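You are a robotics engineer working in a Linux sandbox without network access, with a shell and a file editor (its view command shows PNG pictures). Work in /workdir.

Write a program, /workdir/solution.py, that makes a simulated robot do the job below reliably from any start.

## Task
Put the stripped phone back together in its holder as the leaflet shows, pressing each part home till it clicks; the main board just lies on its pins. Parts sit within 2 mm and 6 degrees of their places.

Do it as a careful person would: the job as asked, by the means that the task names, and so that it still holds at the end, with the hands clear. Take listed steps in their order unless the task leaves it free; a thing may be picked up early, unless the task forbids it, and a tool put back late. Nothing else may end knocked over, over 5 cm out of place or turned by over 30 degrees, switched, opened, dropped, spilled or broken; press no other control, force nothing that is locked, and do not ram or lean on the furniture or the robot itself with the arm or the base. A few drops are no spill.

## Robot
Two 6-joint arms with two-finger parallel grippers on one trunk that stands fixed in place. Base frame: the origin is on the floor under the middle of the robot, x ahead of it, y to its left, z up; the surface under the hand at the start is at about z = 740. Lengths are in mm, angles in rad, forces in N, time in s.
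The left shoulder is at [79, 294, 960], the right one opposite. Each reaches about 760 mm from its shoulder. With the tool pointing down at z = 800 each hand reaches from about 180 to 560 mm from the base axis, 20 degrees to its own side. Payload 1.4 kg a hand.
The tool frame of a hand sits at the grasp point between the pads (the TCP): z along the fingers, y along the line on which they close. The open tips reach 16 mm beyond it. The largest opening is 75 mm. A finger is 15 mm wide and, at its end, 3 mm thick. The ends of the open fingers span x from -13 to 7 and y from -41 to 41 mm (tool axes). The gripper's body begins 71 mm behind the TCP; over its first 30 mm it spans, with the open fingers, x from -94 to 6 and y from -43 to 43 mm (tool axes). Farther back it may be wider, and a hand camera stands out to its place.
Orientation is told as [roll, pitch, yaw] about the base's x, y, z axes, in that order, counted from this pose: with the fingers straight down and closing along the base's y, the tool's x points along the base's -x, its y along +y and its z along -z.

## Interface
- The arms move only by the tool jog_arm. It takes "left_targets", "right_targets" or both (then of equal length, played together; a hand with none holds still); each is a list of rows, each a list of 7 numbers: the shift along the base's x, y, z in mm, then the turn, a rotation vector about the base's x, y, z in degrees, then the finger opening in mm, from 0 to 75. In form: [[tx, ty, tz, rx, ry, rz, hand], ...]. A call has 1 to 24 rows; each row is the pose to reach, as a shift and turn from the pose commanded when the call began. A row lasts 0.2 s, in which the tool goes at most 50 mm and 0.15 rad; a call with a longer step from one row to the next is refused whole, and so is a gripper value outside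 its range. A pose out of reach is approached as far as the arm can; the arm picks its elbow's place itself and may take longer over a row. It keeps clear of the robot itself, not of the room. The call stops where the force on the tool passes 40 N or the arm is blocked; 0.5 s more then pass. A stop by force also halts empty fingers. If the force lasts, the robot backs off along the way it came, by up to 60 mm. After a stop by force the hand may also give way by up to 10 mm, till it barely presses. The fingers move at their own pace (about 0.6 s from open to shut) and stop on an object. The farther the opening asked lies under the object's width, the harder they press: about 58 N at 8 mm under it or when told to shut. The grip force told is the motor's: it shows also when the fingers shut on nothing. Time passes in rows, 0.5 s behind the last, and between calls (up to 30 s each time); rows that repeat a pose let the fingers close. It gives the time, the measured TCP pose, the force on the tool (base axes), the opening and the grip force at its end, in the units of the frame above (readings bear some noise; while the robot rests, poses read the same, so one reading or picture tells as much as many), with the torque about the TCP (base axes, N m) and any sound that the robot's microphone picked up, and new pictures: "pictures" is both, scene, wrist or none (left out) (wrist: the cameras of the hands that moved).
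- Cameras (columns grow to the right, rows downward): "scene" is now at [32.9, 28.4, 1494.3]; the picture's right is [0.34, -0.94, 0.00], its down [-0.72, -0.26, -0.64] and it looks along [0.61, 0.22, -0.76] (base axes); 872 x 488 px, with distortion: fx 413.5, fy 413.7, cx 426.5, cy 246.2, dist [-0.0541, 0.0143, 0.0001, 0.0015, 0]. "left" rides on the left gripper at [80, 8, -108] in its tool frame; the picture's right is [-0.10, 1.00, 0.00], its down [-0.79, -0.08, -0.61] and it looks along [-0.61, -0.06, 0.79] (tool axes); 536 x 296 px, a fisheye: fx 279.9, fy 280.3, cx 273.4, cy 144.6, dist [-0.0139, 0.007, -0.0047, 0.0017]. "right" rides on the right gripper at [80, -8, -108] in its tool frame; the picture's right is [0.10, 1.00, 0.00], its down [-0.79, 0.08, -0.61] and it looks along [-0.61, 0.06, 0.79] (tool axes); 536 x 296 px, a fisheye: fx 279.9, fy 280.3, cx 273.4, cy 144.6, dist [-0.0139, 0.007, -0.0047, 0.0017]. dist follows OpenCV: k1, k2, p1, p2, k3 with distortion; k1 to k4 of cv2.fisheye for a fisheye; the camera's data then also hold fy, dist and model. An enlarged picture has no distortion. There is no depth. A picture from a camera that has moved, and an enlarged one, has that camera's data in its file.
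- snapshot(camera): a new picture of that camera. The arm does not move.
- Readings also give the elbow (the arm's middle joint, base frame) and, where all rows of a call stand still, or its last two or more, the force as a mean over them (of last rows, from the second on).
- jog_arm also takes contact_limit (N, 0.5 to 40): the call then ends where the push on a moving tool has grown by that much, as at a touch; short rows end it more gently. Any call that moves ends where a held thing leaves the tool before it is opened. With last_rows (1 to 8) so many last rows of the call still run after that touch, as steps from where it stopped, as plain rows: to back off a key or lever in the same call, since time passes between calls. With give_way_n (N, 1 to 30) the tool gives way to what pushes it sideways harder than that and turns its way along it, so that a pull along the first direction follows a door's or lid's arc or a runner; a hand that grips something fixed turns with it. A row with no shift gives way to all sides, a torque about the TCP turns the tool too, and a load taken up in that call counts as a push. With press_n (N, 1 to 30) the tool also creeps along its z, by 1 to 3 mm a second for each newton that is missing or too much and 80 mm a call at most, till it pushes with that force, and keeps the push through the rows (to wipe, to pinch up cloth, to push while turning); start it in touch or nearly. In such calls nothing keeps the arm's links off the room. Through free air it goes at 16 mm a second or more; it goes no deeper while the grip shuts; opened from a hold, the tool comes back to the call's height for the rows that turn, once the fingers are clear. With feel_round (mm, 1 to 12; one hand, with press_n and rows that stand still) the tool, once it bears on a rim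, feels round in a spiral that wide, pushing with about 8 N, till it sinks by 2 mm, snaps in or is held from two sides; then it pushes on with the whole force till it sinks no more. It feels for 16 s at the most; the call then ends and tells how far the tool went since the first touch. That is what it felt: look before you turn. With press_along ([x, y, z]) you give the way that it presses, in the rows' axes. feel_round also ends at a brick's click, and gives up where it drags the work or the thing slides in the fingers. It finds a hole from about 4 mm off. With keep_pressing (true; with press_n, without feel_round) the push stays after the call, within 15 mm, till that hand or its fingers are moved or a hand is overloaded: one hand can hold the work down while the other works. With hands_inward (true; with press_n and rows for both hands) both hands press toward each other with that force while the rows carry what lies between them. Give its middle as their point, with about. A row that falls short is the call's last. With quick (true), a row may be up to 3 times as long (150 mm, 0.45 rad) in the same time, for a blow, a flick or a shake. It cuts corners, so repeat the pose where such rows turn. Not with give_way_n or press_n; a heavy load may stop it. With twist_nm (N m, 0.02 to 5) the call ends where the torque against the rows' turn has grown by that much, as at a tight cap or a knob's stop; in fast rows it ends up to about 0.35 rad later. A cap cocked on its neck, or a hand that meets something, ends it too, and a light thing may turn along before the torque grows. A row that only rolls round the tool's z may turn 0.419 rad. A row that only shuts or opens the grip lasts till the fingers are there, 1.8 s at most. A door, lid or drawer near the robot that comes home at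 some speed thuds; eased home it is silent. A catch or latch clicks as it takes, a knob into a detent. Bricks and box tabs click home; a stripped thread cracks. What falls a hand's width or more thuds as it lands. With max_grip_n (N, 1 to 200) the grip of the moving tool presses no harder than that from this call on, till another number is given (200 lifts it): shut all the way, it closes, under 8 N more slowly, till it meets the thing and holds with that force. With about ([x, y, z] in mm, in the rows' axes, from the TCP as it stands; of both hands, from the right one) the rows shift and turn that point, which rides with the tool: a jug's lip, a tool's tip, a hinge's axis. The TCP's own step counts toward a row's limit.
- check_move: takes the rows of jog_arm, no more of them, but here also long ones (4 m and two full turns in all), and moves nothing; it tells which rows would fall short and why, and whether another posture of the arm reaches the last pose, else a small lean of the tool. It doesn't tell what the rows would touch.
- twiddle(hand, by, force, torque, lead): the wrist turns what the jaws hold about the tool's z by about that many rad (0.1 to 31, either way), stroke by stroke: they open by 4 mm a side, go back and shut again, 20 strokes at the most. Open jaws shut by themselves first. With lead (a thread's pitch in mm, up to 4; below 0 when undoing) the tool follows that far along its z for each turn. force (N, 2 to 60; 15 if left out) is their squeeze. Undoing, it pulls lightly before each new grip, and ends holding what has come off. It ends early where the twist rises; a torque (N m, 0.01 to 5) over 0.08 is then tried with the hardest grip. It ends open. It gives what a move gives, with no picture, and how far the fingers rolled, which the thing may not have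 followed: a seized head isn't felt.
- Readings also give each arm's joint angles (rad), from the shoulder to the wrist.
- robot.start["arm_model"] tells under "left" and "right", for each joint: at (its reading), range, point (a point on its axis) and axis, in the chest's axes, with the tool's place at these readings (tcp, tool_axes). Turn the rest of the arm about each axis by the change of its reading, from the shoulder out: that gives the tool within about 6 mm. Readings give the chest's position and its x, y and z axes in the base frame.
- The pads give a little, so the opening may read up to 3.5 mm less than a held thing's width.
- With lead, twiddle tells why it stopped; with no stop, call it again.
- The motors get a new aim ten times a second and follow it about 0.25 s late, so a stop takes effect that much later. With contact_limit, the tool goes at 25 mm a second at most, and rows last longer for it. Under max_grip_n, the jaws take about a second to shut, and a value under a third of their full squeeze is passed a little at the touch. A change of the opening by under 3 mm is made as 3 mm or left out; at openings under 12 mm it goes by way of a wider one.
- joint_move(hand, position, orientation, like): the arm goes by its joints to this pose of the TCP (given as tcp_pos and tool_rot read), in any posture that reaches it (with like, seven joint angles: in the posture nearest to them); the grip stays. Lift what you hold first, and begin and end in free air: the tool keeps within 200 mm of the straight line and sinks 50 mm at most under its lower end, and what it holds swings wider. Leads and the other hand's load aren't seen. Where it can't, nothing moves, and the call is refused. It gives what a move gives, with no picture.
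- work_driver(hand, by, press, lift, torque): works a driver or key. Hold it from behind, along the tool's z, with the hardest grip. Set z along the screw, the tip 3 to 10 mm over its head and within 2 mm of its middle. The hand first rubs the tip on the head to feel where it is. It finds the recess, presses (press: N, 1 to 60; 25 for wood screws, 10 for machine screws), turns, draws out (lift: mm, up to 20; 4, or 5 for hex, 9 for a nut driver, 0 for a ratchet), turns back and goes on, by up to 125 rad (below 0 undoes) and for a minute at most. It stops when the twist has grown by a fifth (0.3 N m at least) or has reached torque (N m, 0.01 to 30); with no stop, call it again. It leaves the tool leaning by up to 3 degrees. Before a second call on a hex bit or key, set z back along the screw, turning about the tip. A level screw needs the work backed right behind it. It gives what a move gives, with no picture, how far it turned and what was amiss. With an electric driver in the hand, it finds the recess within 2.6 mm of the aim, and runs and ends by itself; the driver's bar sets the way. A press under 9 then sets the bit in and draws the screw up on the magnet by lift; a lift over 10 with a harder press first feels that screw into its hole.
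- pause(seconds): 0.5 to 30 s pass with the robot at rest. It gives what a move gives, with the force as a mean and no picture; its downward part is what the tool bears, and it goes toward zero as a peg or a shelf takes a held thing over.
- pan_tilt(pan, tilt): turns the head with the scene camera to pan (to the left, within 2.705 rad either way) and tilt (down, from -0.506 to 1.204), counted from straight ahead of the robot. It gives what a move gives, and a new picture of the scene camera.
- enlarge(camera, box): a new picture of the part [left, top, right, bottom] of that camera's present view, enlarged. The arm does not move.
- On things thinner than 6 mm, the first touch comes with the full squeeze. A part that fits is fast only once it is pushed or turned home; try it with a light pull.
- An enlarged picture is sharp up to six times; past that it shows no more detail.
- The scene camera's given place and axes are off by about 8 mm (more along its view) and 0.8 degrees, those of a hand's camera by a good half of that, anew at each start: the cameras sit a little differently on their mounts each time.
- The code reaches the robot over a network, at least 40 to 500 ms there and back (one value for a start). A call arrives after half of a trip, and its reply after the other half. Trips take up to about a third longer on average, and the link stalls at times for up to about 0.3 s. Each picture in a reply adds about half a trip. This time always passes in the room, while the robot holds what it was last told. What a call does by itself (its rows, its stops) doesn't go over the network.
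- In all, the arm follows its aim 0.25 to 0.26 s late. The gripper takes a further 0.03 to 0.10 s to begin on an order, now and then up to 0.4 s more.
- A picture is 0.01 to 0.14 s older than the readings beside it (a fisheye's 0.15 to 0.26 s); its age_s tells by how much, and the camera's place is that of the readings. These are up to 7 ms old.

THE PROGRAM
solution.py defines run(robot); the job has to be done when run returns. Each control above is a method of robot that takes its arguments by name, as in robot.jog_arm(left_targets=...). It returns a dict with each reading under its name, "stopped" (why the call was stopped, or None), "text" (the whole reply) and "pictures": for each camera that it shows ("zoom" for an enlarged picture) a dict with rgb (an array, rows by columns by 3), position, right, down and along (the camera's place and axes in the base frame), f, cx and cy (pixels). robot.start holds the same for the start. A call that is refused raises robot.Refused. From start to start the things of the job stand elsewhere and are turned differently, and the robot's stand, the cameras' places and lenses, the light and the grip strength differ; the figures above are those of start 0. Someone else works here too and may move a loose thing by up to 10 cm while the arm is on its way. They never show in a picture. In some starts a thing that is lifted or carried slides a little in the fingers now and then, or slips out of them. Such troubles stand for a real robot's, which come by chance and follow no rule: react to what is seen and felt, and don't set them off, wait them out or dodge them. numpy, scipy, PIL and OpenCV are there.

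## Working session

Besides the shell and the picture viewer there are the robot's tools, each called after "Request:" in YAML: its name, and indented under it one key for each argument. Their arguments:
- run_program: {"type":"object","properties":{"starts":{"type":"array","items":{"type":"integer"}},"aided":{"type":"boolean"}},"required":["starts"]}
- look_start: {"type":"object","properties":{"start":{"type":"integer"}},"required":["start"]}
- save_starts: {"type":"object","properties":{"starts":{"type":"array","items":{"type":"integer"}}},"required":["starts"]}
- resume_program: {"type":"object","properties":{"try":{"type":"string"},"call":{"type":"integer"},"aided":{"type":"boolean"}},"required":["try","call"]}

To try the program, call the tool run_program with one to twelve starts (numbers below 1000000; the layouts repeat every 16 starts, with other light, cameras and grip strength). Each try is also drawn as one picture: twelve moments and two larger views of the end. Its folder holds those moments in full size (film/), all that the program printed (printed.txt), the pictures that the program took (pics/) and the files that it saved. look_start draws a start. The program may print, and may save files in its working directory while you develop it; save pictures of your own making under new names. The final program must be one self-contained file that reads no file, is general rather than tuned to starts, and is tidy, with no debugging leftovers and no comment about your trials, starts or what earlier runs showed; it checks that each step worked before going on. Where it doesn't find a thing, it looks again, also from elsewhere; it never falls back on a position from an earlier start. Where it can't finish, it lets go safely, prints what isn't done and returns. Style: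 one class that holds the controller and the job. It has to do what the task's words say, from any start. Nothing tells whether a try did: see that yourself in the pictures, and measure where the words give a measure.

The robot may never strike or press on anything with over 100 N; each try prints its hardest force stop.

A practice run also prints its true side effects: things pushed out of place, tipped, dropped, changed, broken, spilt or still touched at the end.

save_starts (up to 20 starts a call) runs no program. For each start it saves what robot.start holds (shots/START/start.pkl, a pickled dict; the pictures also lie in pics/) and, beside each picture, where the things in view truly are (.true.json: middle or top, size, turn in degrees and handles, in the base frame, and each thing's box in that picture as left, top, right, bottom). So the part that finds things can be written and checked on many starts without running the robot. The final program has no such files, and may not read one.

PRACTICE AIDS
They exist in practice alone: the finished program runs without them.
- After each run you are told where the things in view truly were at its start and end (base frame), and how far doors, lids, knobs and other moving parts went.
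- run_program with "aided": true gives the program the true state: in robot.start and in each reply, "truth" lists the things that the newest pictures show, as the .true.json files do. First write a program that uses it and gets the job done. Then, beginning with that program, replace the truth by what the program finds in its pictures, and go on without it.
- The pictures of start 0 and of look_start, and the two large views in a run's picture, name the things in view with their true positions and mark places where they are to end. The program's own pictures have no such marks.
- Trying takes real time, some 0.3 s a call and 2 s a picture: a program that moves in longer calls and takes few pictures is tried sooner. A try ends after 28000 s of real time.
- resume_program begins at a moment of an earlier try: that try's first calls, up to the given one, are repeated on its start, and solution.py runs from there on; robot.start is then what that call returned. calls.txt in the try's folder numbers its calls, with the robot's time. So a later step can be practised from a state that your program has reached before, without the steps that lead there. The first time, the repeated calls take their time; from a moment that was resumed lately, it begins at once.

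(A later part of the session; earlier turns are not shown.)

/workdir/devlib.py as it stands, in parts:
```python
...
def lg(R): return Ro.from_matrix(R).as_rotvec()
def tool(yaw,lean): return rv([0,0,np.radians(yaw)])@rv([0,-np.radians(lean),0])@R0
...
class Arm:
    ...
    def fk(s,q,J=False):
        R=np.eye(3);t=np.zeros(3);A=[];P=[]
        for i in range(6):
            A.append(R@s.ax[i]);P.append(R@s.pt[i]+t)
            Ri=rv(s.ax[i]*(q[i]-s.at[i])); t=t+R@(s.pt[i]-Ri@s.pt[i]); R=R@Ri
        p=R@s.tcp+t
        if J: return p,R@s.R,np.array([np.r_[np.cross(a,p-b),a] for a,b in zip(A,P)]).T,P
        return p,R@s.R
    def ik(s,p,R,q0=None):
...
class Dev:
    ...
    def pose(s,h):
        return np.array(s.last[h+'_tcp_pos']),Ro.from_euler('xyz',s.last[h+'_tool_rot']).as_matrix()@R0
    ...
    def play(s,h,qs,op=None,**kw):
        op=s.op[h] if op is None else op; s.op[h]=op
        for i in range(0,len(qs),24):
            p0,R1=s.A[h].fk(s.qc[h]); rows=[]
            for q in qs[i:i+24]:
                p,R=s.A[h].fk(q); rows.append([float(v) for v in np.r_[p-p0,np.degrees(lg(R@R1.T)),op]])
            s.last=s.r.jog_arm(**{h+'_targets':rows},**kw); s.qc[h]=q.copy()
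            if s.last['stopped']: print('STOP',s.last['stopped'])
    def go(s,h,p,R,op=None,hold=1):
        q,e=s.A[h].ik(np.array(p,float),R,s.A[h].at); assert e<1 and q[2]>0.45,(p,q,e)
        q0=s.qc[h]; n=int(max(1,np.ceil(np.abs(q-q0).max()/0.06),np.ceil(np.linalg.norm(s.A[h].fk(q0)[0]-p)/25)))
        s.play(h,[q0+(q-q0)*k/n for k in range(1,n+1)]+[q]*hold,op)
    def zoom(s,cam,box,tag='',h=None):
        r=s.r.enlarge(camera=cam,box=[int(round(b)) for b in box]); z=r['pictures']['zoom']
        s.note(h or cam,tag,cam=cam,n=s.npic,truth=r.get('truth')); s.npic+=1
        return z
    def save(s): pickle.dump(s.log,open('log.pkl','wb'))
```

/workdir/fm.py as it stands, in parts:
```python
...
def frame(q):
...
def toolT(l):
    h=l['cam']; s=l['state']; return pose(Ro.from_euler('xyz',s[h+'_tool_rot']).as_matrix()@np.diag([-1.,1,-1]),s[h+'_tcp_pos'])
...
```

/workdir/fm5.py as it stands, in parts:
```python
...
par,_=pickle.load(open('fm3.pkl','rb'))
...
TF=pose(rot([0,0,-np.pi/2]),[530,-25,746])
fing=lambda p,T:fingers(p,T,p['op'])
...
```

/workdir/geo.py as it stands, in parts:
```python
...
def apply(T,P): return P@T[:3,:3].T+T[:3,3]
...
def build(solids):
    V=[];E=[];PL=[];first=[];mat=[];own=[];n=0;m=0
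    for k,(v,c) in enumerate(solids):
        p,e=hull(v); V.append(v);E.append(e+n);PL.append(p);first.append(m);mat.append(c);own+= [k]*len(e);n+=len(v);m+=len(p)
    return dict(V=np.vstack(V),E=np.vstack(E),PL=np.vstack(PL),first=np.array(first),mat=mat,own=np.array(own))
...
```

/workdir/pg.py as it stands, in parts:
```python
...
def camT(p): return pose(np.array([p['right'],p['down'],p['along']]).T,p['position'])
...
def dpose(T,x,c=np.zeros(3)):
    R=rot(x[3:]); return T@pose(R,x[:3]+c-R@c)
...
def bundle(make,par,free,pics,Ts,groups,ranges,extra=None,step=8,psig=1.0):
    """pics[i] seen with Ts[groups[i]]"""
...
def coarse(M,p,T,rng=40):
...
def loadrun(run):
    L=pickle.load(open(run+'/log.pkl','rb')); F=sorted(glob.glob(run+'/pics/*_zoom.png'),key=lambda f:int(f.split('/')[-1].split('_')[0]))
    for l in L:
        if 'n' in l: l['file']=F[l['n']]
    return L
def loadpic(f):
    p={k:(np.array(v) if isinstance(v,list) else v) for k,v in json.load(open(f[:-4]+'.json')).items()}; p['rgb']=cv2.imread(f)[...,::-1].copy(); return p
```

View /workdir/pics/v.png

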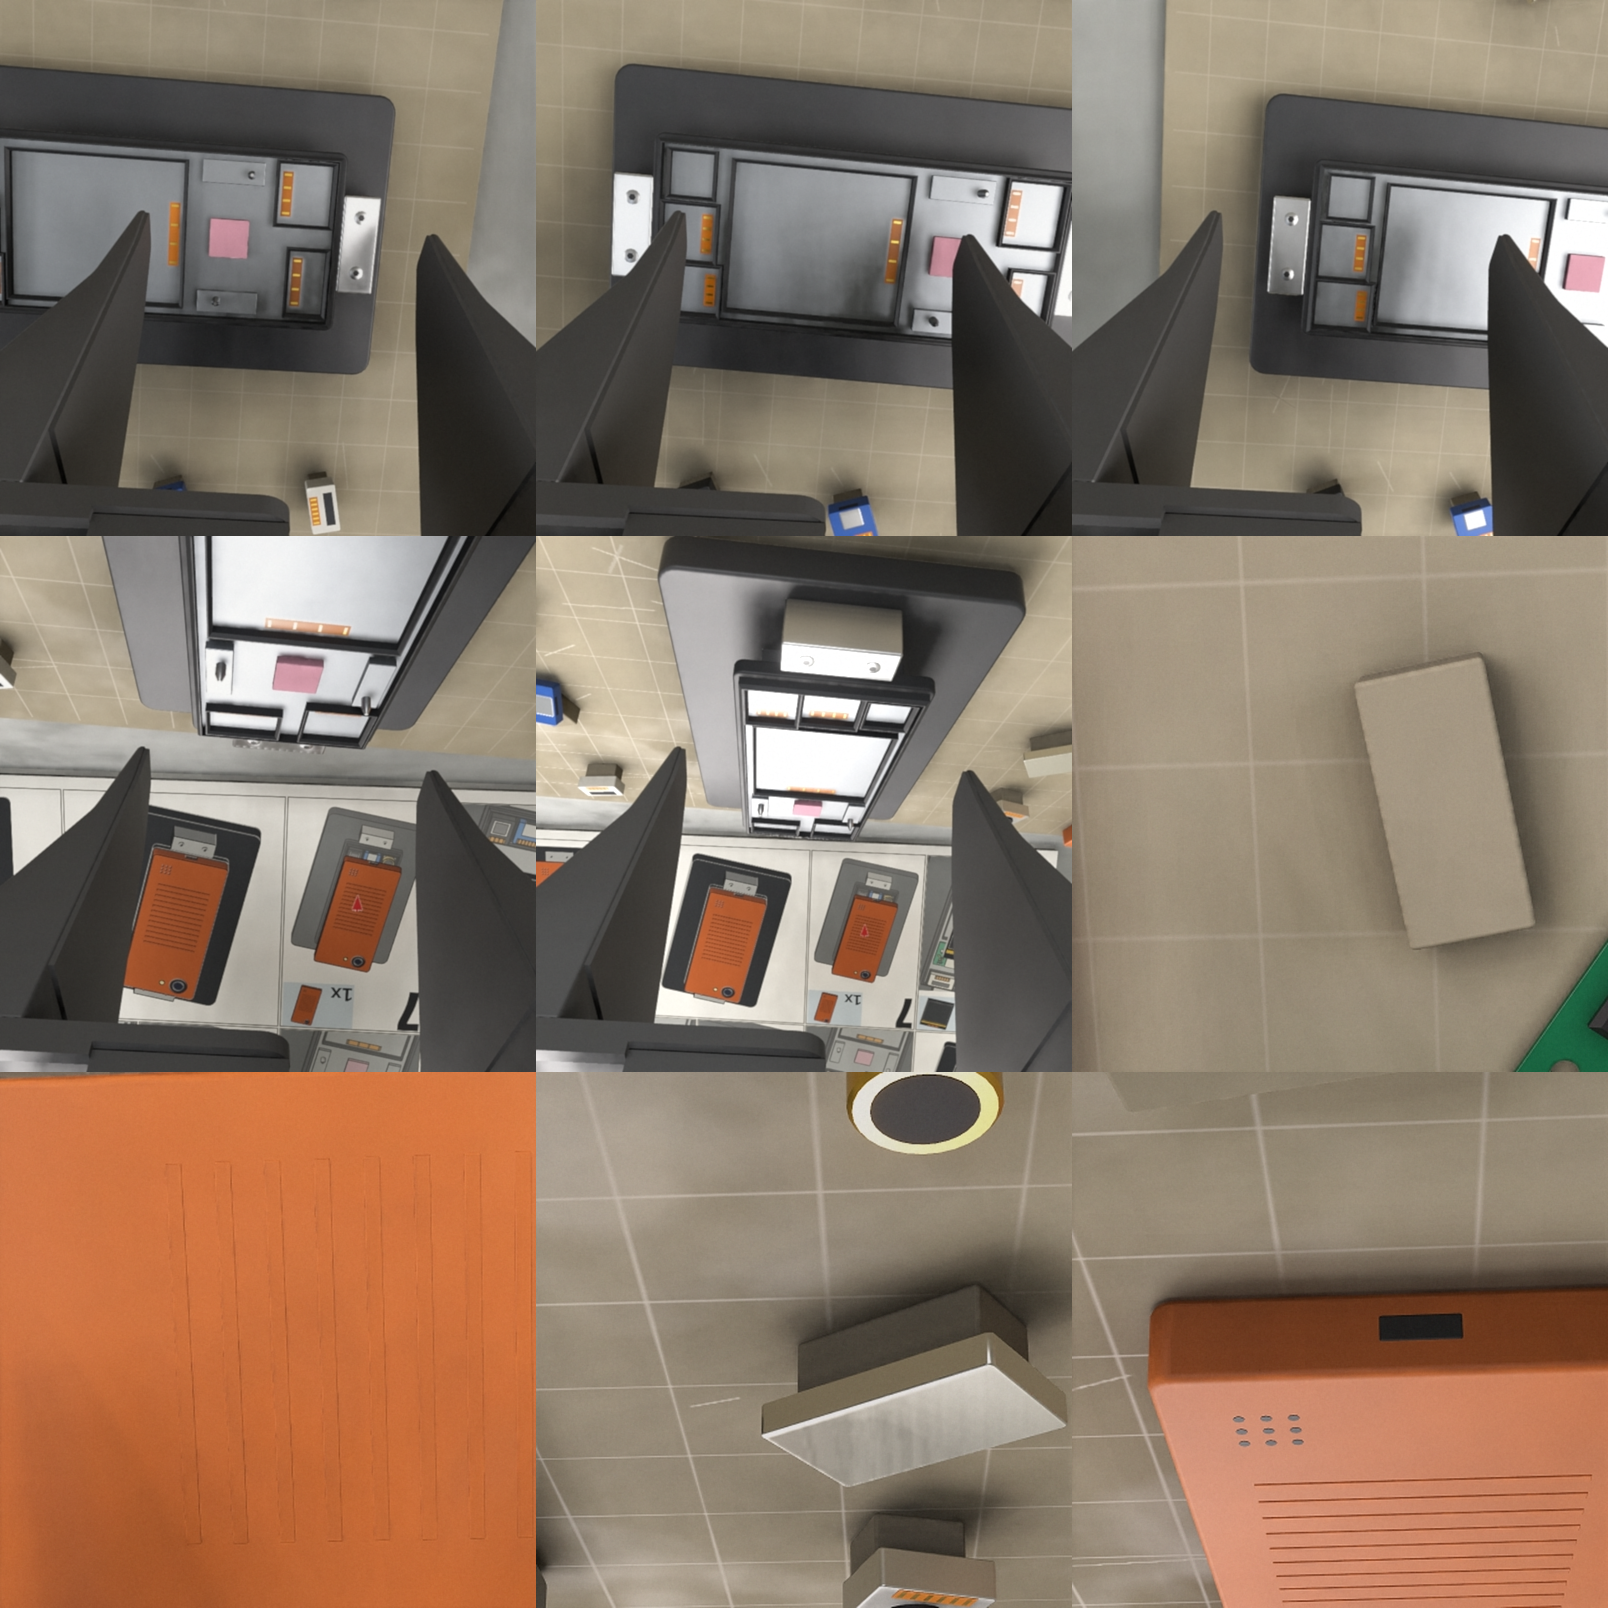

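```bash
cd /workdir && cat > e4.py <<'EOF'
def run(robot):
    D=Dev(robot); h='right'; rng=np.random.default_rng(1)
    D.go('left',[300,330,960],tool(0,0))
    D.go(h,[450,-120,920],tool(-90,-28))
    D.go(h,(510,-25,850),tool(-90,-28),hold=3)
    q0=D.qc[h].copy(); J=D.A[h].fk(q0,True)[2]
    sg=np.sign(J[2]); sg[[0,5]]=1; a=np.array([.035,.09,.06,.075,.075,.06])*sg
    print(q0,a)
    W=[163,20,383,240]
    def ramp(p,q,n): return [p+(q-p)*k/n for k in range(1,n+1)]
    m1=np.array([0,1,0,0,0,0.]); mw=np.array([0,0,0,1,1,1.])
    for shape in ['all2','all4','all8','staged','wrist','wristonly','j1only']:
        for t in range(10):
            d=rng.uniform(-1,1,6)*[.004,.004,.005,.01,.01,.01]
            if shape=='wrist': d*=mw+m1
            if shape=='wristonly': d*=mw
            if shape=='j1only': d*=m1
            q=q0+d; c=D.qc[h]
            if shape[:3]=='all': rows=ramp(c,q+a,3)+[q+a]+ramp(q+a,q,int(shape[3:]))+[q]*2
            elif shape=='staged': rows=ramp(c,c+a*m1,2)+ramp(c+a*m1,q+a,2)+[q+a]+ramp(q+a,q+a*m1,3)+ramp(q+a*m1,q,3)+[q]*2
            elif shape=='wrist': rows=ramp(c,c+a*m1,2)+ramp(c+a*m1,q+a*(m1+mw),2)+[q+a*(m1+mw)]+ramp(q+a*(m1+mw),q+a*m1,3)+ramp(q+a*m1,q,3)+[q]*2
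            elif shape=='wristonly': rows=ramp(c,q+a*mw,2)+[q+a*mw]+ramp(q+a*mw,q,3)+[q]*2
            else: rows=ramp(c,q+a*m1,2)+[q+a*m1]+ramp(q+a*m1,q,3)+[q]*2
            D.play(h,rows)
            D.zoom(h,W,shape)
    D.save()
EOF
cat devlib.py e4.py > solution.py
```

```text
(no output)
```

Request:
run_program:
  starts: [0,3]

```text
start 0: the program ran to its end; ended at 213 s after 144 calls; force stops 0; side effects: none; picture: runs/007_start0/film.png
truly, at the start (base frame, mm): main board middle [464.0, 155.0, 756.0], turned -80.0 degrees; processor shield middle [535.0, 80.0, 756.0], turned -58.0 degrees; camera unit middle [595.0, 80.0, 758.0], turned -108.0 degrees; earpiece unit middle [600.0, -130.0, 757.0], turned -78.0 degrees; charging port unit middle [540.0, -133.0, 757.0], turned -160.0 degrees; loudspeaker unit middle [480.0, -130.0, 757.0], turned -65.0 degrees; vibration motor middle [475.0, 80.0, 757.0], turned -90.0 degrees; slim battery middle [560.0, -210.0, 757.0], turned -106.0 degrees; back cover middle [578.0, 165.0, 751.0], turned -90.0 degrees; clamped phone frame middle [530.0, -25.0, 765.0], turned -90.0 degrees; beige job board middle [530.0, -25.0, 748.0], turned -90.0 degrees
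truly, at the end (base frame, mm): main board middle [464.0, 155.0, 756.0], turned -80.0 degrees; processor shield middle [535.0, 80.0, 756.0], turned -58.0 degrees; camera unit middle [595.0, 80.0, 758.0], turned -108.0 degrees; earpiece unit middle [600.0, -130.0, 757.0], turned -78.0 degrees; charging port unit middle [540.0, -133.0, 757.0], turned -160.0 degrees; loudspeaker unit middle [480.0, -130.0, 757.0], turned -65.0 degrees; vibration motor middle [475.0, 80.0, 757.0], turned -90.0 degrees; slim battery middle [560.0, -210.0, 757.0], turned -106.0 degrees; back cover middle [578.0, 165.0, 751.0], turned -90.0 degrees; clamped phone frame middle [530.0, -25.0, 765.0], turned -90.0 degrees; beige job board middle [530.0, -25.0, 748.0], turned -90.0 degrees; rugged phone leaflet middle [797.0, -45.0, 873.0], turned -84.0 degrees
[0.34 0.88 1.24 0.84 1.11 1.95] [ 0.04 -0.09 -0.06 -0.07 -0.07  0.06]

start 3: the program ran to its end; ended at 210 s after 144 calls; force stops 0; side effects: none; picture: runs/007_start3/film.png
truly, at the start (base frame, mm): main board middle [464.0, 155.0, 756.0], turned -80.0 degrees; processor shield middle [535.0, 80.0, 756.0], turned -58.0 degrees; camera unit middle [595.0, 80.0, 758.0], turned -108.0 degrees; earpiece unit middle [600.0, -130.0, 757.0], turned -78.0 degrees; charging port unit middle [540.0, -133.0, 757.0], turned -160.0 degrees; loudspeaker unit middle [480.0, -130.0, 757.0], turned -65.0 degrees; vibration motor middle [475.0, 80.0, 757.0], turned -90.0 degrees; slim battery middle [560.0, -210.0, 757.0], turned -106.0 degrees; back cover middle [578.0, 165.0, 751.0], turned -90.0 degrees; clamped phone frame middle [530.0, -25.0, 765.0], turned -90.0 degrees; beige job board middle [530.0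, -25.0, 748.0], turned -90.0 degrees
truly, at the end (base frame, mm): main board middle [464.0, 155.0, 756.0], turned -80.0 degrees; processor shield middle [535.0, 80.0, 756.0], turned -58.0 degrees; camera unit middle [595.0, 80.0, 758.0], turned -108.0 degrees; charging port unit middle [540.0, -133.0, 757.0], turned -160.0 degrees; loudspeaker unit middle [480.0, -130.0, 757.0], turned -65.0 degrees; vibration motor middle [475.0, 80.0, 757.0], turned -90.0 degrees; slim battery middle [560.0, -210.0, 757.0], turned -106.0 degrees; back cover middle [578.0, 165.0, 751.0], turned -90.0 degrees; clamped phone frame middle [530.0, -25.0, 765.0], turned -90.0 degrees; beige job board middle [530.0, -25.0, 748.0], turned -90.0 degrees; rugged phone leaflet middle [773.0, -118.0, 873.0], turned -92.0 degrees
[0.34 0.89 1.24 0.84 1.11 1.95] [ 0.04 -0.09 -0.06 -0.07 -0.07  0.06]
```

```bash
cd /workdir && cat > an4.py <<'EOF'
from fm5 import *
import devlib as dl
par.update(pickle.load(open('fm5.pkl','rb'))[0])
import io,contextlib
for run in sys.argv[1:]:
    st=int(run.split('start')[1]); A=dl.Arm(pickle.load(open(f'shots/{st}/start.pkl','rb'))['arm_model']['right'])
    L=loadrun(run); out=[]; off=None
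    for l in L:
        p=loadpic(l['file']); p['tool']=inv(camT(p))@toolT(l); p['op']=75
        T=inv(camT(p))@(TF if off is None else off)
        if off is None: T=coarse(build(frame(par)+fing(p,T)),p,T,50); T=coarse(build(frame(par)+fing(p,T)),p,T,6)
        else: T=coarse(build(frame(par)+fing(p,T)),p,T,14)
        with contextlib.redirect_stdout(io.StringIO()): _,(T,)=bundle(frame2,par,[],[p],[T],[0],[5,3,2],fing,step=6)
        if off is None: off=camT(p)@T
        Tt=off@inv(T)@p['tool']; l['qt']=A.ik(Tt[:3,3],Tt[:3,:3],l['q'])[0]; l['pt']=Tt[:3,3]
    for tag in dict.fromkeys(l['tag'] for l in L):
        S=[l for l in L if l['tag']==tag][1:]
        e=np.array([l['q']-l['qc'] for l in S])*1e3; et=np.array([l['qt']-l['qc'] for l in S])*1e3
        pe=np.array([np.array(l['state']['right_tcp_pos'])-A.fk(l['qc'])[0] for l in S]); pt=np.array([l['pt']-A.fk(l['qc'])[0] for l in S])
        print(f'{tag:10s}','mean',e.mean(0).round(1),'sd',e.std(0).round(1),'true sd',et.std(0).round(1),'tip sd',pe.std(0),'true',pt.std(0))
EOF
python3 an4.py runs/007_start0 runs/007_start3
```

```text
all2       mean [  3.  -24.   -5.5 -12.1 -14.5   7.8] sd [3.7 2.4 4.9 4.5 2.2 3.7] true sd [3.7 2.8 5.  4.3 2.  3.6] tip sd [0.95 1.64 0.84] true [1.03 1.63 0.89]
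all4       mean [  5.5 -20.1 -14.6 -10.1 -14.1   8.7] sd [2.7 4.4 5.6 2.4 2.  3. ] true sd [2.8 4.6 6.  2.8 2.2 3.3] tip sd [1.03 1.19 1.04] true [1.08 1.19 1.03]
all8       mean [  7.5 -26.6 -10.5 -12.1 -14.4  11.3] sd [1.  2.7 6.9 4.6 2.1 2.2] true sd [0.9 2.9 7.1 5.2 2.1 2.3] tip sd [0.86 0.71 1.14] true [0.85 0.66 1.18]
staged     mean [  5.5 -26.9  -1.  -12.2 -10.8  11.5] sd [0.8 5.1 7.6 3.  1.6 1.4] true sd [1.1 5.3 7.5 3.2 1.6 1.4] tip sd [1.24 0.65 0.89] true [1.25 0.66 0.97]
wrist      mean [  3.5 -24.9   4.8 -11.6 -10.6   9.5] sd [0.8 2.6 1.2 2.6 2.  1.9] true sd [0.5 2.8 1.4 3.1 2.1 1.9] tip sd [0.63 0.36 1.22] true [0.65 0.38 1.21]
wristonly  mean [  2.  -18.2   4.2 -13.1 -15.5  10.9] sd [0.6 1.1 1.8 3.9 2.2 3.4] true sd [0.5 1.  1.5 3.9 2.1 3.4] tip sd [0.76 0.24 0.53] true [0.83 0.38 0.45]
j1only     mean [  1.6 -22.8   6.3  -2.3 -10.5  -0.5] sd [0.9 5.5 1.7 1.7 0.6 1.1] true sd [0.4 5.5 2.3 2.1 0.6 1. ] tip sd [0.57 0.47 2.58] true [0.52 0.3  2.63]
all2       mean [  3.9 -20.1 -13.9 -13.4 -17.2   8.7] sd [ 3.   7.6 10.5  5.7  2.3  3.4] true sd [ 3.   8.2 11.4  6.4  2.3  3.3] tip sd [1.31 1.13 1.15] true [1.39 1.1  1.2 ]
all4       mean [  6.5 -22.7 -12.7 -13.7 -16.9   9.2] sd [ 1.5  6.8 10.6  7.4  2.3  3.5] true sd [ 1.5  7.6 11.9  7.8  2.3  3.5] tip sd [0.89 0.94 1.78] true [1.16 0.74 1.53]
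all8       mean [  7.9 -28.1  -9.4 -17.2 -17.1   9.5] sd [1.9 2.4 4.6 3.2 2.4 1.7] true sd [2.1 2.3 4.1 2.8 2.3 1.8] tip sd [0.81 0.82 0.8 ] true [0.79 0.87 0.76]
staged     mean [  6.4 -26.   -5.8 -15.  -14.2  11.1] sd [1.2 2.3 3.8 2.5 1.7 2. ] true sd [1.1 2.3 3.3 2.3 1.7 1.8] tip sd [0.5  0.82 0.8 ] true [0.5  0.74 0.82]
wrist      mean [  5.  -27.6   6.7 -16.7 -14.5  11.2] sd [1.3 4.9 3.7 4.5 1.4 1.9] true sd [1.4 6.3 4.7 5.8 1.4 2.2] tip sd [1.13 0.82 2.44] true [0.88 0.81 2.43]
wristonly  mean [  2.2 -16.5   8.3 -18.2 -19.1  10.3] sd [0.5 1.1 1.5 5.3 2.3 2.7] true sd [0.7 1.4 2.1 5.3 2.4 2.8] tip sd [0.88 0.45 0.42] true [0.81 0.42 0.31]
j1only     mean [  1.8 -22.4   5.6  -5.9 -12.8   1. ] sd [0.5 3.6 2.  2.4 0.6 0.7] true sd [0.4 4.8 2.1 2.4 0.8 0.8] tip sd [0.43 0.32 1.99] true [0.25 0.21 2.1 ]
```

```bash
cd /workdir && cat > an4b.py <<'EOF'
import pickle,sys,numpy as np
np.set_printoptions(precision=1,suppress=True,linewidth=200)
for run in sys.argv[1:]:
    L=pickle.load(open(run+'/log.pkl','rb')); q0=L[0]['qc']
    for l in L[20:]: print(f"{l['tag']:10s}",l['state']['time'],(l['qc']-q0)*1e3,(l['q']-l['qc'])*1e3,l['state']['right_contact_force'],l['state']['right_torque'])
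EOF
python3 an4b.py runs/007_start0; python3 an4b.py runs/007_start3 | tail -22; python3 -c "
import pickle
L=pickle.load(open('/workdir/runs/007_start0/log.pkl','rb')); print(L[5]['state'])"; ls runs/007_start0/pics | head -5; cat runs/007_start0/pics/$(ls runs/007_start0/pics | grep json | sed -n 5p)
```

```text
all8       67.9 [  0.6  -0.9   5.8 -11.7   2.7  -1.1] [  9.1 -28.2  -7.2 -15.3 -13.4  11.9] [0.3, 1.1, 1.8] [0.09, 0.02, -0.03]
all8       71.5 [ -3.2  -6.    1.4 -12.7   0.    3.1] [  8.2 -28.1  -5.1 -18.8 -16.1  14.6] [-1.3, 0.4, 0.9] [0.09, -0.01, -0.06]
all8       75.0 [ 3.7 -1.4  6.5 -3.8  5.7  9.9] [  6.3 -27.9  -0.3 -11.7 -14.   12.3] [-2.6, -0.6, 1.7] [0.08, -0.01, -0.02]
all8       78.5 [ 1.4 -3.6 -0.7 -9.2 -2.  -5.8] [  8.5 -30.3  -4.2 -18.2 -11.4  12.3] [-0.2, 0.9, 1.8] [0.09, 0.01, -0.01]
all8       82.0 [-0.  -1.3  1.5 -3.6  4.3 -5.5] [  7.4 -22.1 -21.   -9.2 -18.   10.9] [-1.0, 0.6, 2.7] [0.1, -0.01, -0.05]
all8       85.6 [ 3.6 -4.4  1.5 -2.  -3.7  6.2] [  8.2 -24.6 -20.8  -3.  -13.6   8.2] [-0.3, 0.5, 1.2] [0.09, 0.02, -0.07]
all8       89.1 [-2.6 -4.5  0.9 -2.1  1.6 11. ] [  7.  -27.7  -6.7 -15.2 -13.6  10.7] [-0.3, 0.4, 1.9] [0.07, 0.02, -0.04]
all8       92.7 [  0.9  -2.1   3.8 -12.8   1.7  10.4] [  5.7 -27.1 -10.2 -12.6 -17.3   7.4] [0.8, 0.1, 2.2] [0.07, 0.02, -0.03]
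all8       96.2 [ -2.5   0.3   6.1 -11.8   6.6  -0.8] [  7.3 -28.6 -11.   -9.5 -12.9  11.9] [0.2, 0.6, 2.3] [0.07, 0.0, -0.03]
all8       99.7 [-1.  -3.6 -1.3 -9.1 13.2 -2.8] [  9.  -22.5 -15.5 -10.7 -12.4  13. ] [0.1, 1.2, 1.7] [0.08, -0.01, -0.04]
staged     103.1 [ 1.9 -4.1  0.7 -0.9 -5.9 -2.4] [  7.1 -31.9   5.1 -14.7 -10.9  15.1] [-0.2, 0.7, 1.5] [0.06, 0.04, -0.04]
staged     106.4 [ 3.9 -5.5  7.  -6.9  9.9  4.1] [  5.5 -25.1  -5.8 -10.9 -13.2  12.6] [-0.8, 0.1, 2.3] [0.09, 0.01, -0.08]
staged     109.7 [ -1.2  -1.5  -1.2 -10.    1.2   1.1] [  6.4 -35.2   9.7  -8.5  -7.9  12.9] [-2.9, -1.0, 1.7] [0.08, 0.0, -0.06]
staged     113.1 [ -3.1  -5.8   4.2 -11.2   9.6   3.6] [  6.4 -28.4  -0.4 -14.8  -9.6  12. ] [-0.7, 1.1, 1.9] [0.09, 0.01, -0.02]
staged     116.4 [  2.8  -1.7   4.6 -13.2   9.4  -3.4] [  4.1 -21.8  -5.5 -10.2 -10.7   8.7] [-1.2, 0.1, 1.3] [0.07, -0.02, -0.01]
staged     119.7 [-3.5  0.1  4.  -3.5  4.3  3.8] [  5.7 -17.8 -17.4  -6.9 -12.9   9.6] [0.3, 0.4, 2.4] [0.08, -0.02, -0.02]
staged     123.1 [-3.8 -6.1  5.3 -7.6 -3.1 10.6] [  4.2 -33.2   5.2 -15.3 -11.4  11.3] [0.6, 0.4, 2.5] [0.03, 0.02, 0.01]
staged     126.4 [-2.9 -3.5 -0.  -4.6 -0.7 -5.8] [  6.6 -26.6   2.3 -15.4 -11.3  13. ] [-0.1, 0.5, 1.6] [0.04, 0.02, -0.02]
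staged     129.7 [-3.7 -6.2  0.5 -8.2  2.8 10.7] [  5.4 -24.6  -2.2 -13.5 -10.9  11.6] [-1.9, 0.4, 1.4] [0.07, -0.01, -0.06]
staged     133.1 [ 3.5 -1.2  5.3 -2.1 12.5 -8. ] [  5.6 -29.3   5.2 -14.1  -9.2  11.6] [-2.3, 0.2, 1.4] [0.07, 0.0, 0.0]
wrist      136.4 [-0.1 -4.7  3.6 -7.  -1.  -3.2] [  4.4 -28.5   6.5  -9.9 -14.7   9.2] [-0.9, -0.4, 1.0] [0.08, 0.0, -0.02]
wrist      139.8 [-0.1 -6.8  3.6 -6.   5.9 -7.8] [  4.3 -27.2   4.2  -7.  -10.3   6.8] [-2.4, -0.5, 1.1] [0.06, 0.0, -0.03]
wrist      143.1 [ -0.1  -2.1   3.6 -11.3  -5.8  -6.8] [  3.9 -23.    5.9 -13.9 -10.8  10.1] [-2.8, 0.7, 0.6] [0.06, 0.0, -0.02]
wrist      146.4 [-0.1 -4.3  3.6 -1.3  0.1 -8. ] [  4.2 -22.4   4.6  -9.6 -11.1   8.7] [-4.3, -0.7, 0.3] [0.06, -0.03, -0.03]
wrist      149.8 [-0.1 -7.1  3.6  0.3  8.8 -1.7] [  2.8 -28.8   6.4 -13.5  -9.8   8. ] [-3.8, 0.3, 2.0] [0.05, -0.03, -0.02]
wrist      153.1 [-0.1 -4.5  3.6 -1.5  2.1 -6.8] [  4.6 -29.    6.  -13.1  -8.7  13.7] [-3.0, 0.1, 1.3] [0.06, 0.0, 0.02]
wrist      156.4 [ -0.1  -2.6   3.6 -16.7   3.1  -6.6] [  2.9 -24.7   2.3 -16.  -14.2   9. ] [-2.3, -0.4, 2.5] [0.06, 0.03, -0.03]
wrist      159.8 [-0.1 -2.7  3.6 -2.8  9.5  9.8] [  3.9 -23.2   4.4  -9.5  -6.8  11. ] [-2.1, 0.0, 1.3] [0.07, 0.03, 0.01]
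wrist      163.1 [ -0.1  -2.1   3.6 -18.5  -4.9  10.8] [  2.4 -22.4   5.  -12.1 -11.5   8.5] [-5.8, -0.2, 0.7] [0.05, -0.03, 0.0]
wrist      166.4 [-0.1 -0.   3.6 -3.9 -4.9 -5.1] [  2.8 -23.2   4.5 -10.  -12.6   9.7] [-3.3, -0.7, 0.2] [0.06, 0.02, 0.01]
wristonly  168.8 [-0.1 -3.6  3.6 -9.   2.3  3. ] [  2.3 -19.9   4.6 -12.8 -14.5  11.8] [-4.0, -0.7, 0.7] [0.08, -0.01, 0.0]
wristonly  171.1 [ -0.1  -3.6   3.6 -17.9   1.5   2.7] [  1.7 -19.5   4.4 -16.5 -15.9  11.2] [-1.6, 0.0, 0.4] [0.06, -0.02, -0.02]
wristonly  173.4 [-0.1 -3.6  3.6 -0.   6.7  3.2] [  2.6 -18.6   3.  -11.7 -15.   13.4] [-2.4, -0.6, 1.1] [0.09, 0.03, -0.05]
wristonly  175.8 [ -0.1  -3.6   3.6 -16.2  13.4  -8.4] [  1.3 -17.5   1.8 -10.  -17.    6. ] [-3.0, -0.3, 0.7] [0.11, -0.02, -0.02]
wristonly  178.1 [ -0.1  -3.6   3.6 -18.   -4.9  -6.9] [  1.8 -18.9   4.8 -15.8 -17.    8.4] [-2.6, -0.5, -0.3] [0.06, 0.01, -0.05]
wristonly  180.4 [ -0.1  -3.6   3.6 -13.6  -0.6   8. ] [  2.3 -19.1   6.6 -16.3 -13.9  17.2] [-3.1, -1.0, 1.2] [0.07, -0.02, -0.01]
wristonly  182.7 [-0.1 -3.6  3.6 -2.3 -2.7  4.1] [  2.4 -17.6   3.7 -15.1 -11.6  14.3] [-0.7, -0.2, 0.7] [0.07, -0.02, -0.02]
wristonly  185.1 [-0.1 -3.6  3.6 -8.5  3.3  2.4] [  1.5 -16.3   2.3 -15.1 -17.7   8.6] [-2.7, 0.3, 0.6] [0.09, -0.01, -0.03]
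wristonly  187.4 [-0.1 -3.6  3.6 -0.7  4.1 -2.4] [  2.9 -19.3   7.6 -13.2 -13.   11.6] [-5.4, -1.3, 0.8] [0.08, 0.0, -0.02]
wristonly  189.7 [-0.1 -3.6  3.6 -6.5  3.7 -7.7] [  1.2 -16.8   3.3  -3.8 -18.7   7.7] [-5.7, -1.9, 0.6] [0.09, -0.05, -0.03]
j1only     192.1 [-0.1 -7.2  3.6 -9.   3.8  1.5] [  2.8 -32.5   4.7  -2.8 -11.   -0.2] [-0.6, -0.6, 2.2] [0.04, 0.09, 0.04]
j1only     194.4 [-0.1 -4.1  3.6 -9.   3.8  1.5] [  2.9 -23.    6.5  -4.5 -11.1   0.2] [-4.9, -1.5, 0.5] [0.06, -0.01, 0.04]
j1only     196.7 [-0.1 -4.8  3.6 -9.   3.8  1.5] [  2.3 -28.3   7.4  -3.3  -9.7   1.4] [-0.3, -0.5, 1.8] [0.04, 0.02, 0.02]
j1only     199.1 [-0.1 -0.9  3.6 -9.   3.8  1.5] [  2.2 -15.8   8.3  -3.1 -10.4  -0.5] [-5.4, -1.8, 0.2] [0.04, 0.04, 0.01]
j1only     201.4 [-0.1 -3.8  3.6 -9.   3.8  1.5] [  1.2 -21.9   4.7  -0.4 -10.3  -1.2] [-4.9, -0.9, 0.3] [0.04, 0.0, -0.01]
j1only     203.7 [-0.1 -2.5  3.6 -9.   3.8  1.5] [  1.6 -19.7   4.3   0.  -11.5  -1.6] [-4.2, -1.2, 2.0] [0.03, -0.01, 0.03]
j1only     206.1 [-0.1 -3.9  3.6 -9.   3.8  1.5] [  2.2 -31.8   7.8  -4.1 -10.9   1. ] [-0.8, -0.2, 1.4] [0.05, 0.04, 0.07]
j1only     208.4 [-0.1 -5.4  3.6 -9.   3.8  1.5] [  0.2 -29.1   8.3  -2.8  -9.7  -0.4] [-2.9, -0.6, 1.0] [0.03, 0.08, -0.01]
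j1only     210.7 [-0.1 -4.8  3.6 -9.   3.8  1.5] [  0.3 -21.1   3.9   0.1 -10.1  -1.8] [-5.9, -0.2, 1.0] [0.05, 0.03, -0.01]
j1only     213.1 [-0.1 -5.9  3.6 -9.   3.8  1.5] [  1.8 -14.8   5.4  -2.2 -10.5  -1.6] [-4.8, -0.7, 0.5] [0.02, 0.0, -0.03]
wrist      161.2 [ -0.1  -2.1   3.6 -18.5  -4.9  10.8] [  4.2 -24.1   7.9 -13.  -13.7  10. ] [-2.5, 0.1, 1.0] [0.06, 0.01, -0.05]
wrist      164.5 [-0.1 -0.   3.6 -3.9 -4.9 -5.1] [  2.7 -19.9   7.4 -14.2 -16.5   7. ] [-4.6, -1.3, 0.7] [0.06, -0.04, -0.06]
wristonly  166.8 [-0.1 -3.6  3.6 -9.   2.3  3. ] [  3.1 -17.9   9.6 -16.9 -17.7  13. ] [-2.9, -0.2, 0.4] [0.08, -0.01, -0.02]
wristonly  169.1 [ -0.1  -3.6   3.6 -17.9   1.5   2.7] [  2.8 -16.    6.7 -18.3 -20.5  13. ] [-2.9, 0.2, 1.2] [0.11, -0.08, -0.06]
wristonly  171.4 [-0.1 -3.6  3.6 -0.   6.7  3.2] [  2.5 -19.   11.9 -28.  -19.7  14.4] [1.0, 1.1, 1.1] [0.09, -0.02, 0.0]
wristonly  173.7 [ -0.1  -3.6   3.6 -16.2  13.4  -8.4] [  2.9 -16.6   8.  -22.  -19.3  14.2] [-0.9, 0.1, 0.9] [0.08, -0.02, -0.06]
wristonly  175.9 [ -0.1  -3.6   3.6 -18.   -4.9  -6.9] [  2.6 -16.6   8.1 -11.7 -20.2   8.9] [-5.0, -1.7, 0.1] [0.1, -0.05, -0.06]
wristonly  178.3 [ -0.1  -3.6   3.6 -13.6  -0.6   8. ] [  2.  -16.5   8.7 -16.3 -21.2   7. ] [-4.4, -0.7, 0.2] [0.1, 0.01, 0.01]
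wristonly  180.5 [-0.1 -3.6  3.6 -2.3 -2.7  4.1] [  2.4 -16.9   8.2 -17.6 -14.9   8.7] [-0.7, 0.3, 0.5] [0.09, -0.03, 0.0]
wristonly  182.8 [-0.1 -3.6  3.6 -8.5  3.3  2.4] [  1.8 -15.1   7.  -13.9 -18.    9. ] [-4.7, -2.1, 0.7] [0.12, 0.02, -0.04]
wristonly  185.1 [-0.1 -3.6  3.6 -0.7  4.1 -2.4] [  1.1 -15.    6.6 -11.8 -22.2   7. ] [-5.4, -0.7, 0.1] [0.1, 0.01, 0.0]
wristonly  187.3 [-0.1 -3.6  3.6 -6.5  3.7 -7.7] [  2.  -17.    9.4 -24.1 -15.9  10.6] [-0.3, 0.8, 1.2] [0.09, 0.0, -0.02]
j1only     189.6 [-0.1 -7.2  3.6 -9.   3.8  1.5] [  2.4 -21.6   8.1  -8.4 -15.1   1.7] [-5.3, -1.5, 0.5] [0.09, -0.02, 0.02]
j1only     191.9 [-0.1 -4.1  3.6 -9.   3.8  1.5] [  2.2 -25.5   7.6  -8.2 -12.5   2. ] [-5.7, -0.8, 1.7] [0.08, 0.0, -0.04]
j1only     194.2 [-0.1 -4.8  3.6 -9.   3.8  1.5] [  2.  -27.7   4.9  -5.5 -13.7   1.4] [-3.4, -0.6, 0.2] [0.06, -0.01, -0.01]
j1only     196.5 [-0.1 -0.9  3.6 -9.   3.8  1.5] [  2.3 -18.9   8.3  -8.4 -12.8   1.8] [-4.8, -1.7, 1.5] [0.11, 0.03, -0.01]
j1only     198.8 [-0.1 -3.8  3.6 -9.   3.8  1.5] [  1.7 -25.4   4.1  -5.3 -13.6  -0.1] [-3.3, -0.7, 1.5] [0.05, 0.0, -0.02]
j1only     201.1 [-0.1 -2.5  3.6 -9.   3.8  1.5] [  1.1 -21.4   8.6  -9.2 -13.4   1.1] [-5.0, -1.8, 1.1] [0.08, -0.01, -0.01]
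j1only     203.3 [-0.1 -3.9  3.6 -9.   3.8  1.5] [  1.  -23.3   5.   -5.9 -12.2  -0.1] [-3.8, -1.2, 1.3] [0.1, -0.04, 0.01]
j1only     205.6 [-0.1 -5.4  3.6 -9.   3.8  1.5] [  1.8 -19.2   4.6  -5.9 -12.9   0.5] [-5.3, -2.0, 0.2] [0.06, 0.05, -0.02]
j1only     207.8 [-0.1 -4.8  3.6 -9.   3.8  1.5] [  1.4 -15.7   4.6  -3.3 -12.1   0.5] [-8.2, -2.1, 0.3] [0.06, -0.04, -0.02]
j1only     210.1 [-0.1 -5.9  3.6 -9.   3.8  1.5] [  2.6 -24.2   2.5  -1.3 -11.9   1.7] [-4.3, -0.8, 0.3] [0.07, -0.01, 0.07]
{'stopped': None, 'time': 27.7, 'left_tcp_pos': [298.0, 328.3, 958.2], 'left_tool_rot': [-0.005, 0.019, 0.01], 'left_contact_force': [4.0, 0.1, 0.8], 'left_mean force': [3.05, -0.1, 1.01], 'left_torque': [-0.03, 0.08, 0.06], 'left_opening': 75.0, 'left_gripper_force': 0.1, 'left_joint angles': [-0.103, 0.065, 0.0, 1.848, 1.248, 1.567, -0.093], 'left_elbow': [97.1, 303.8, 1223.1], 'right_tcp_pos': [513.2, -21.7, 867.0], 'right_tool_rot': [0.028, 0.51, -1.565], 'right_contact_force': [-0.6, -0.3, 1.2], 'right_mean force': [-0.66, 0.41, 1.8], 'right_torque': [0.09, 0.01, -0.05], 'right_opening': 75.0, 'right_gripper_force': 0.0, 'right_joint angles': [0.34, 0.852, 0.0, 1.243, 0.836, 1.103, 1.963], 'right_elbow': [266.1, -227.1, 1134.2], "right joints allow a turn about the tool's z of": [0.0, -4.014], 'chest position': [0.0, 0.0, 960.0], 'chest axes': [[1.0, 0.0, 0.0], [0.0, 1.0, 0.0], [0.0, 0.0, 1.0]], 'head pan, tilt': [0.344, 0.871]}
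000_left.json
000_left.png
000_right.json
000_right.png
000_scene.json
{"position": [504.0, -3.3, 998.3], "right": [0.9926, 0.0835, 0.0881], "down": [0.07, -0.9866, 0.1475], "along": [0.0992, -0.1402, -0.9851], "f": 596.7, "cx": 268.9, "cy": 307.2, "age_s": 0.2}
```

```bash
cd /workdir
cat > cal1.py <<'EOF'
from fm5 import *
import devlib as dl
par,Ts=pickle.load(open('fm5.pkl','rb')); k=0
for run in ['runs/006_start0','runs/006_start3']:
    st=int(run.split('start')[1]); A=dl.Arm(pickle.load(open(f'shots/{st}/start.pkl','rb'))['arm_model']['right']); O=[]
    for l in loadrun(run):
        if l['tag']!='geo': continue
        p=loadpic(l['file']); O.append((l['q'],inv(toolT(l))@camT(p),Ts[k],l['qc'])); k+=1
    M=O[0][1]
    print(np.array([o[1][:3,3] for o in O]).std(0),M)
    def res(x,use):
        x=x*use; r=[]
        for q,_,T,qc in O:
            p,R,J,P=A.fk(q,True); g=np.array([np.cross(P[4]-P[i],[0,0,-1])@J[3:,i] for i in range(6)])/400
            p,R=A.fk(q+x[:6]+x[18:24]*g+x[24:30]*np.tanh((qc-q)/.003)+x[30:36]*(q-O[0][0])); E=inv(dpose(TF,x[12:18]))@dpose(pose(R,p)@M,x[6:12])@T
            c=inv(T)[:3,3]*[1,1,0]+[0,0,30]
            r.append(np.r_[apply(E,c)-c,dl.lg(E[:3,:3])*200])
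        return np.array(r)
    sd=np.r_[[.04]*6,[4]*3,[.008]*3,[.5,.5,1.5,.001,.001,.005],[.02]*6,[.005]*6,[.02]*6]
    for name,idx in [('off',range(18)),('+sag',range(24)),('+lash',list(range(18))+list(range(24,30))),('both',range(30)),('all',range(36))]:
        use=np.zeros(36); use[list(idx)]=1
        x=least_squares(lambda x:np.r_[res(x*sd,use).ravel()/.5,x],np.zeros(36)).x*sd
        print(name,res(x,use).std(0)); print('   ',x[:6]*1e3,x[6:9],x[9:12]*1e3,x[12:15],x[18:24]*1e3,x[24:30]*1e3,x[30:]*1e3)
EOF
python3 cal1.py; python3 -c "
import pickle;s=pickle.load(open('/workdir/shots/0/start.pkl','rb'));print(s['arm_model']['right']); print(s['arm_model'].keys())"
```

```text
[0.41 0.45 0.16] [[   0.1    -0.79   -0.61   80.21]
 [   1.      0.08    0.06   -7.25]
 [   0.     -0.61    0.79 -107.06]
 [   0.      0.      0.      1.  ]]
off [1.02 0.78 0.62 0.64 0.74 0.73]
    [-2.02 -2.89 11.88 -7.14  2.36  2.53] [-4.86 -0.81 -3.99] [-8.6  -1.67  1.97] [ 0.21 -0.44  2.98] [0. 0. 0. 0. 0. 0.] [0. 0. 0. 0. 0. 0.] [0. 0. 0. 0. 0. 0.]
+sag [1.03 0.72 0.56 0.61 0.73 0.72]
    [ -1.86  25.89  -8.11 -12.25   2.2    2.92] [-5.01 -0.84 -4.04] [-8.83 -1.97  1.85] [-0.08  0.04  1.29] [ -0.   -18.63  23.57  17.55   0.     6.14] [0. 0. 0. 0. 0. 0.] [0. 0. 0. 0. 0. 0.]
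+lash [0.51 0.19 0.3  0.59 0.65 0.33]
    [-2.02  5.43  3.85 -6.38  1.52  0.77] [-4.97 -1.51 -4.07] [-8.99 -1.82  1.84] [-0.23  0.34  0.97] [-0. -0. -0.  0. -0. -0.] [-3.35 -1.39 -0.37 -0.67 -1.58 -0.64] [0. 0. 0. 0. 0. 0.]
both [0.5  0.19 0.26 0.58 0.66 0.32]
    [-1.57  5.61 -7.11 -8.93  1.89  1.81] [-5.09 -1.35 -4.05] [-9.01 -2.12  1.74] [-0.21  0.29  0.85] [ 0.   -0.39 16.79  7.28  0.    5.55] [-3.31 -1.61 -0.38 -0.54 -1.67 -0.57] [0. 0. 0. 0. 0. 0.]
all [0.46 0.2  0.22 0.48 0.65 0.32]
    [-2.43 -9.    4.35 -8.11  4.51  2.38] [-4.94 -2.2  -2.76] [-8.31 -3.53  0.57] [-0.15  0.16  0.4 ] [ 0.    6.95  7.33 -0.86 -0.    2.81] [-3.2  -1.72 -0.49 -0.29 -1.08 -0.74] [ 2.66 -9.12 -6.22 -7.85 -8.22  0.42]
[0.44 0.46 0.28] [[   0.1    -0.79   -0.61   79.24]
 [   1.      0.08    0.06   -7.51]
 [   0.     -0.61    0.79 -105.24]
 [   0.      0.      0.      1.  ]]
off [2.15 1.38 1.98 0.8  2.65 0.82]
    [ -6.39  18.34 -16.94  43.28  15.89  25.86] [ -0.6    3.58 -11.53] [6.51 6.8  7.  ] [ 1.21 -3.03 -0.46] [0. 0. 0. 0. 0. 0.] [0. 0. 0. 0. 0. 0.] [0. 0. 0. 0. 0. 0.]
+sag [2.   1.3  1.84 0.77 2.67 0.75]
    [ -4.67  80.55 -81.66  29.72  16.94  28.93] [ -1.12   4.12 -11.78] [6.65 5.54 6.51] [ 0.69 -2.23 -3.73] [  0.   -42.38  86.78  26.06   0.    60.66] [0. 0. 0. 0. 0. 0.] [0. 0. 0. 0. 0. 0.]
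+lash [1.34 0.52 1.76 0.79 2.73 0.8 ]
    [ -5.45  34.79 -42.95  54.61  15.14  25.15] [ -0.9    2.82 -11.41] [5.79 6.76 7.14] [ 0.18 -1.26 -2.27] [ 0.  0. -0.  0.  0. -0.] [-4.39 -0.11  2.91 -0.75 -1.81 -0.89] [0. 0. 0. 0. 0. 0.]
both [1.21 0.62 1.66 0.78 2.72 0.7 ]
    [ -3.46  42.71 -89.95  47.95  17.01  28.6 ] [ -1.3    3.65 -11.6 ] [6.28 5.74 6.77] [ 0.25 -1.46 -2.97] [ -0.    -7.21  73.95 -14.89   0.    54.71] [-4.28 -0.86  2.71 -0.52 -2.03 -0.85] [0. 0. 0. 0. 0. 0.]
all [1.12 0.67 1.52 0.79 2.64 0.6 ]
    [ -6.48 -18.25 -45.82  41.43  25.19  32.85] [-1.57  1.08 -8.36] [9.   2.97 5.01] [ 0.44 -1.93 -5.41] [ 0.   31.18 29.46  5.53  0.   34.94] [-4.22 -1.03  2.28 -0.86 -1.01 -1.27] [ 24.05 -36.23 -12.96  -9.07 -12.19  -0.47]
{'at': [-0.49044, 0.10594, 0.0, 1.62508, 1.41005, 1.57394, -0.47997], 'range': [[-2.58309, 3.01942], [-1.53589, 2.05949], [0.0, 0.0], [0.03491, 3.05433], [-1.53589, 1.53589], [0.03491, 3.10669], [-2.05949, 2.05949]], 'point': [[60.0, -300.0, -40.9], [77.7, -309.4, 0.0], [77.7, -309.4, 0.0], [102.3, -322.5, 262.5], [324.1, -441.0, 282.7], [359.0, -459.6, 208.7], [324.1, -441.1, 173.4]], 'axis': [[0.0, 0.0, 1.0], [0.471, 0.8821, 0.0], [0.0, 0.0, 0.0], [0.471, 0.8821, 0.0], [0.471, 0.8821, 0.0], [-0.8821, 0.471, -0.0006], [-0.0009, -0.003, -1.0]], 'slides': [False, False, False, False, False, False, False], 'tcp': [280.0, -441.0, 42.4], 'tool_axes': [[-0.9999, 0.0105, 0.0009], [0.0105, 0.9999, -0.003], [-0.0009, -0.003, -1.0]]}
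dict_keys(['left', 'right'])
```

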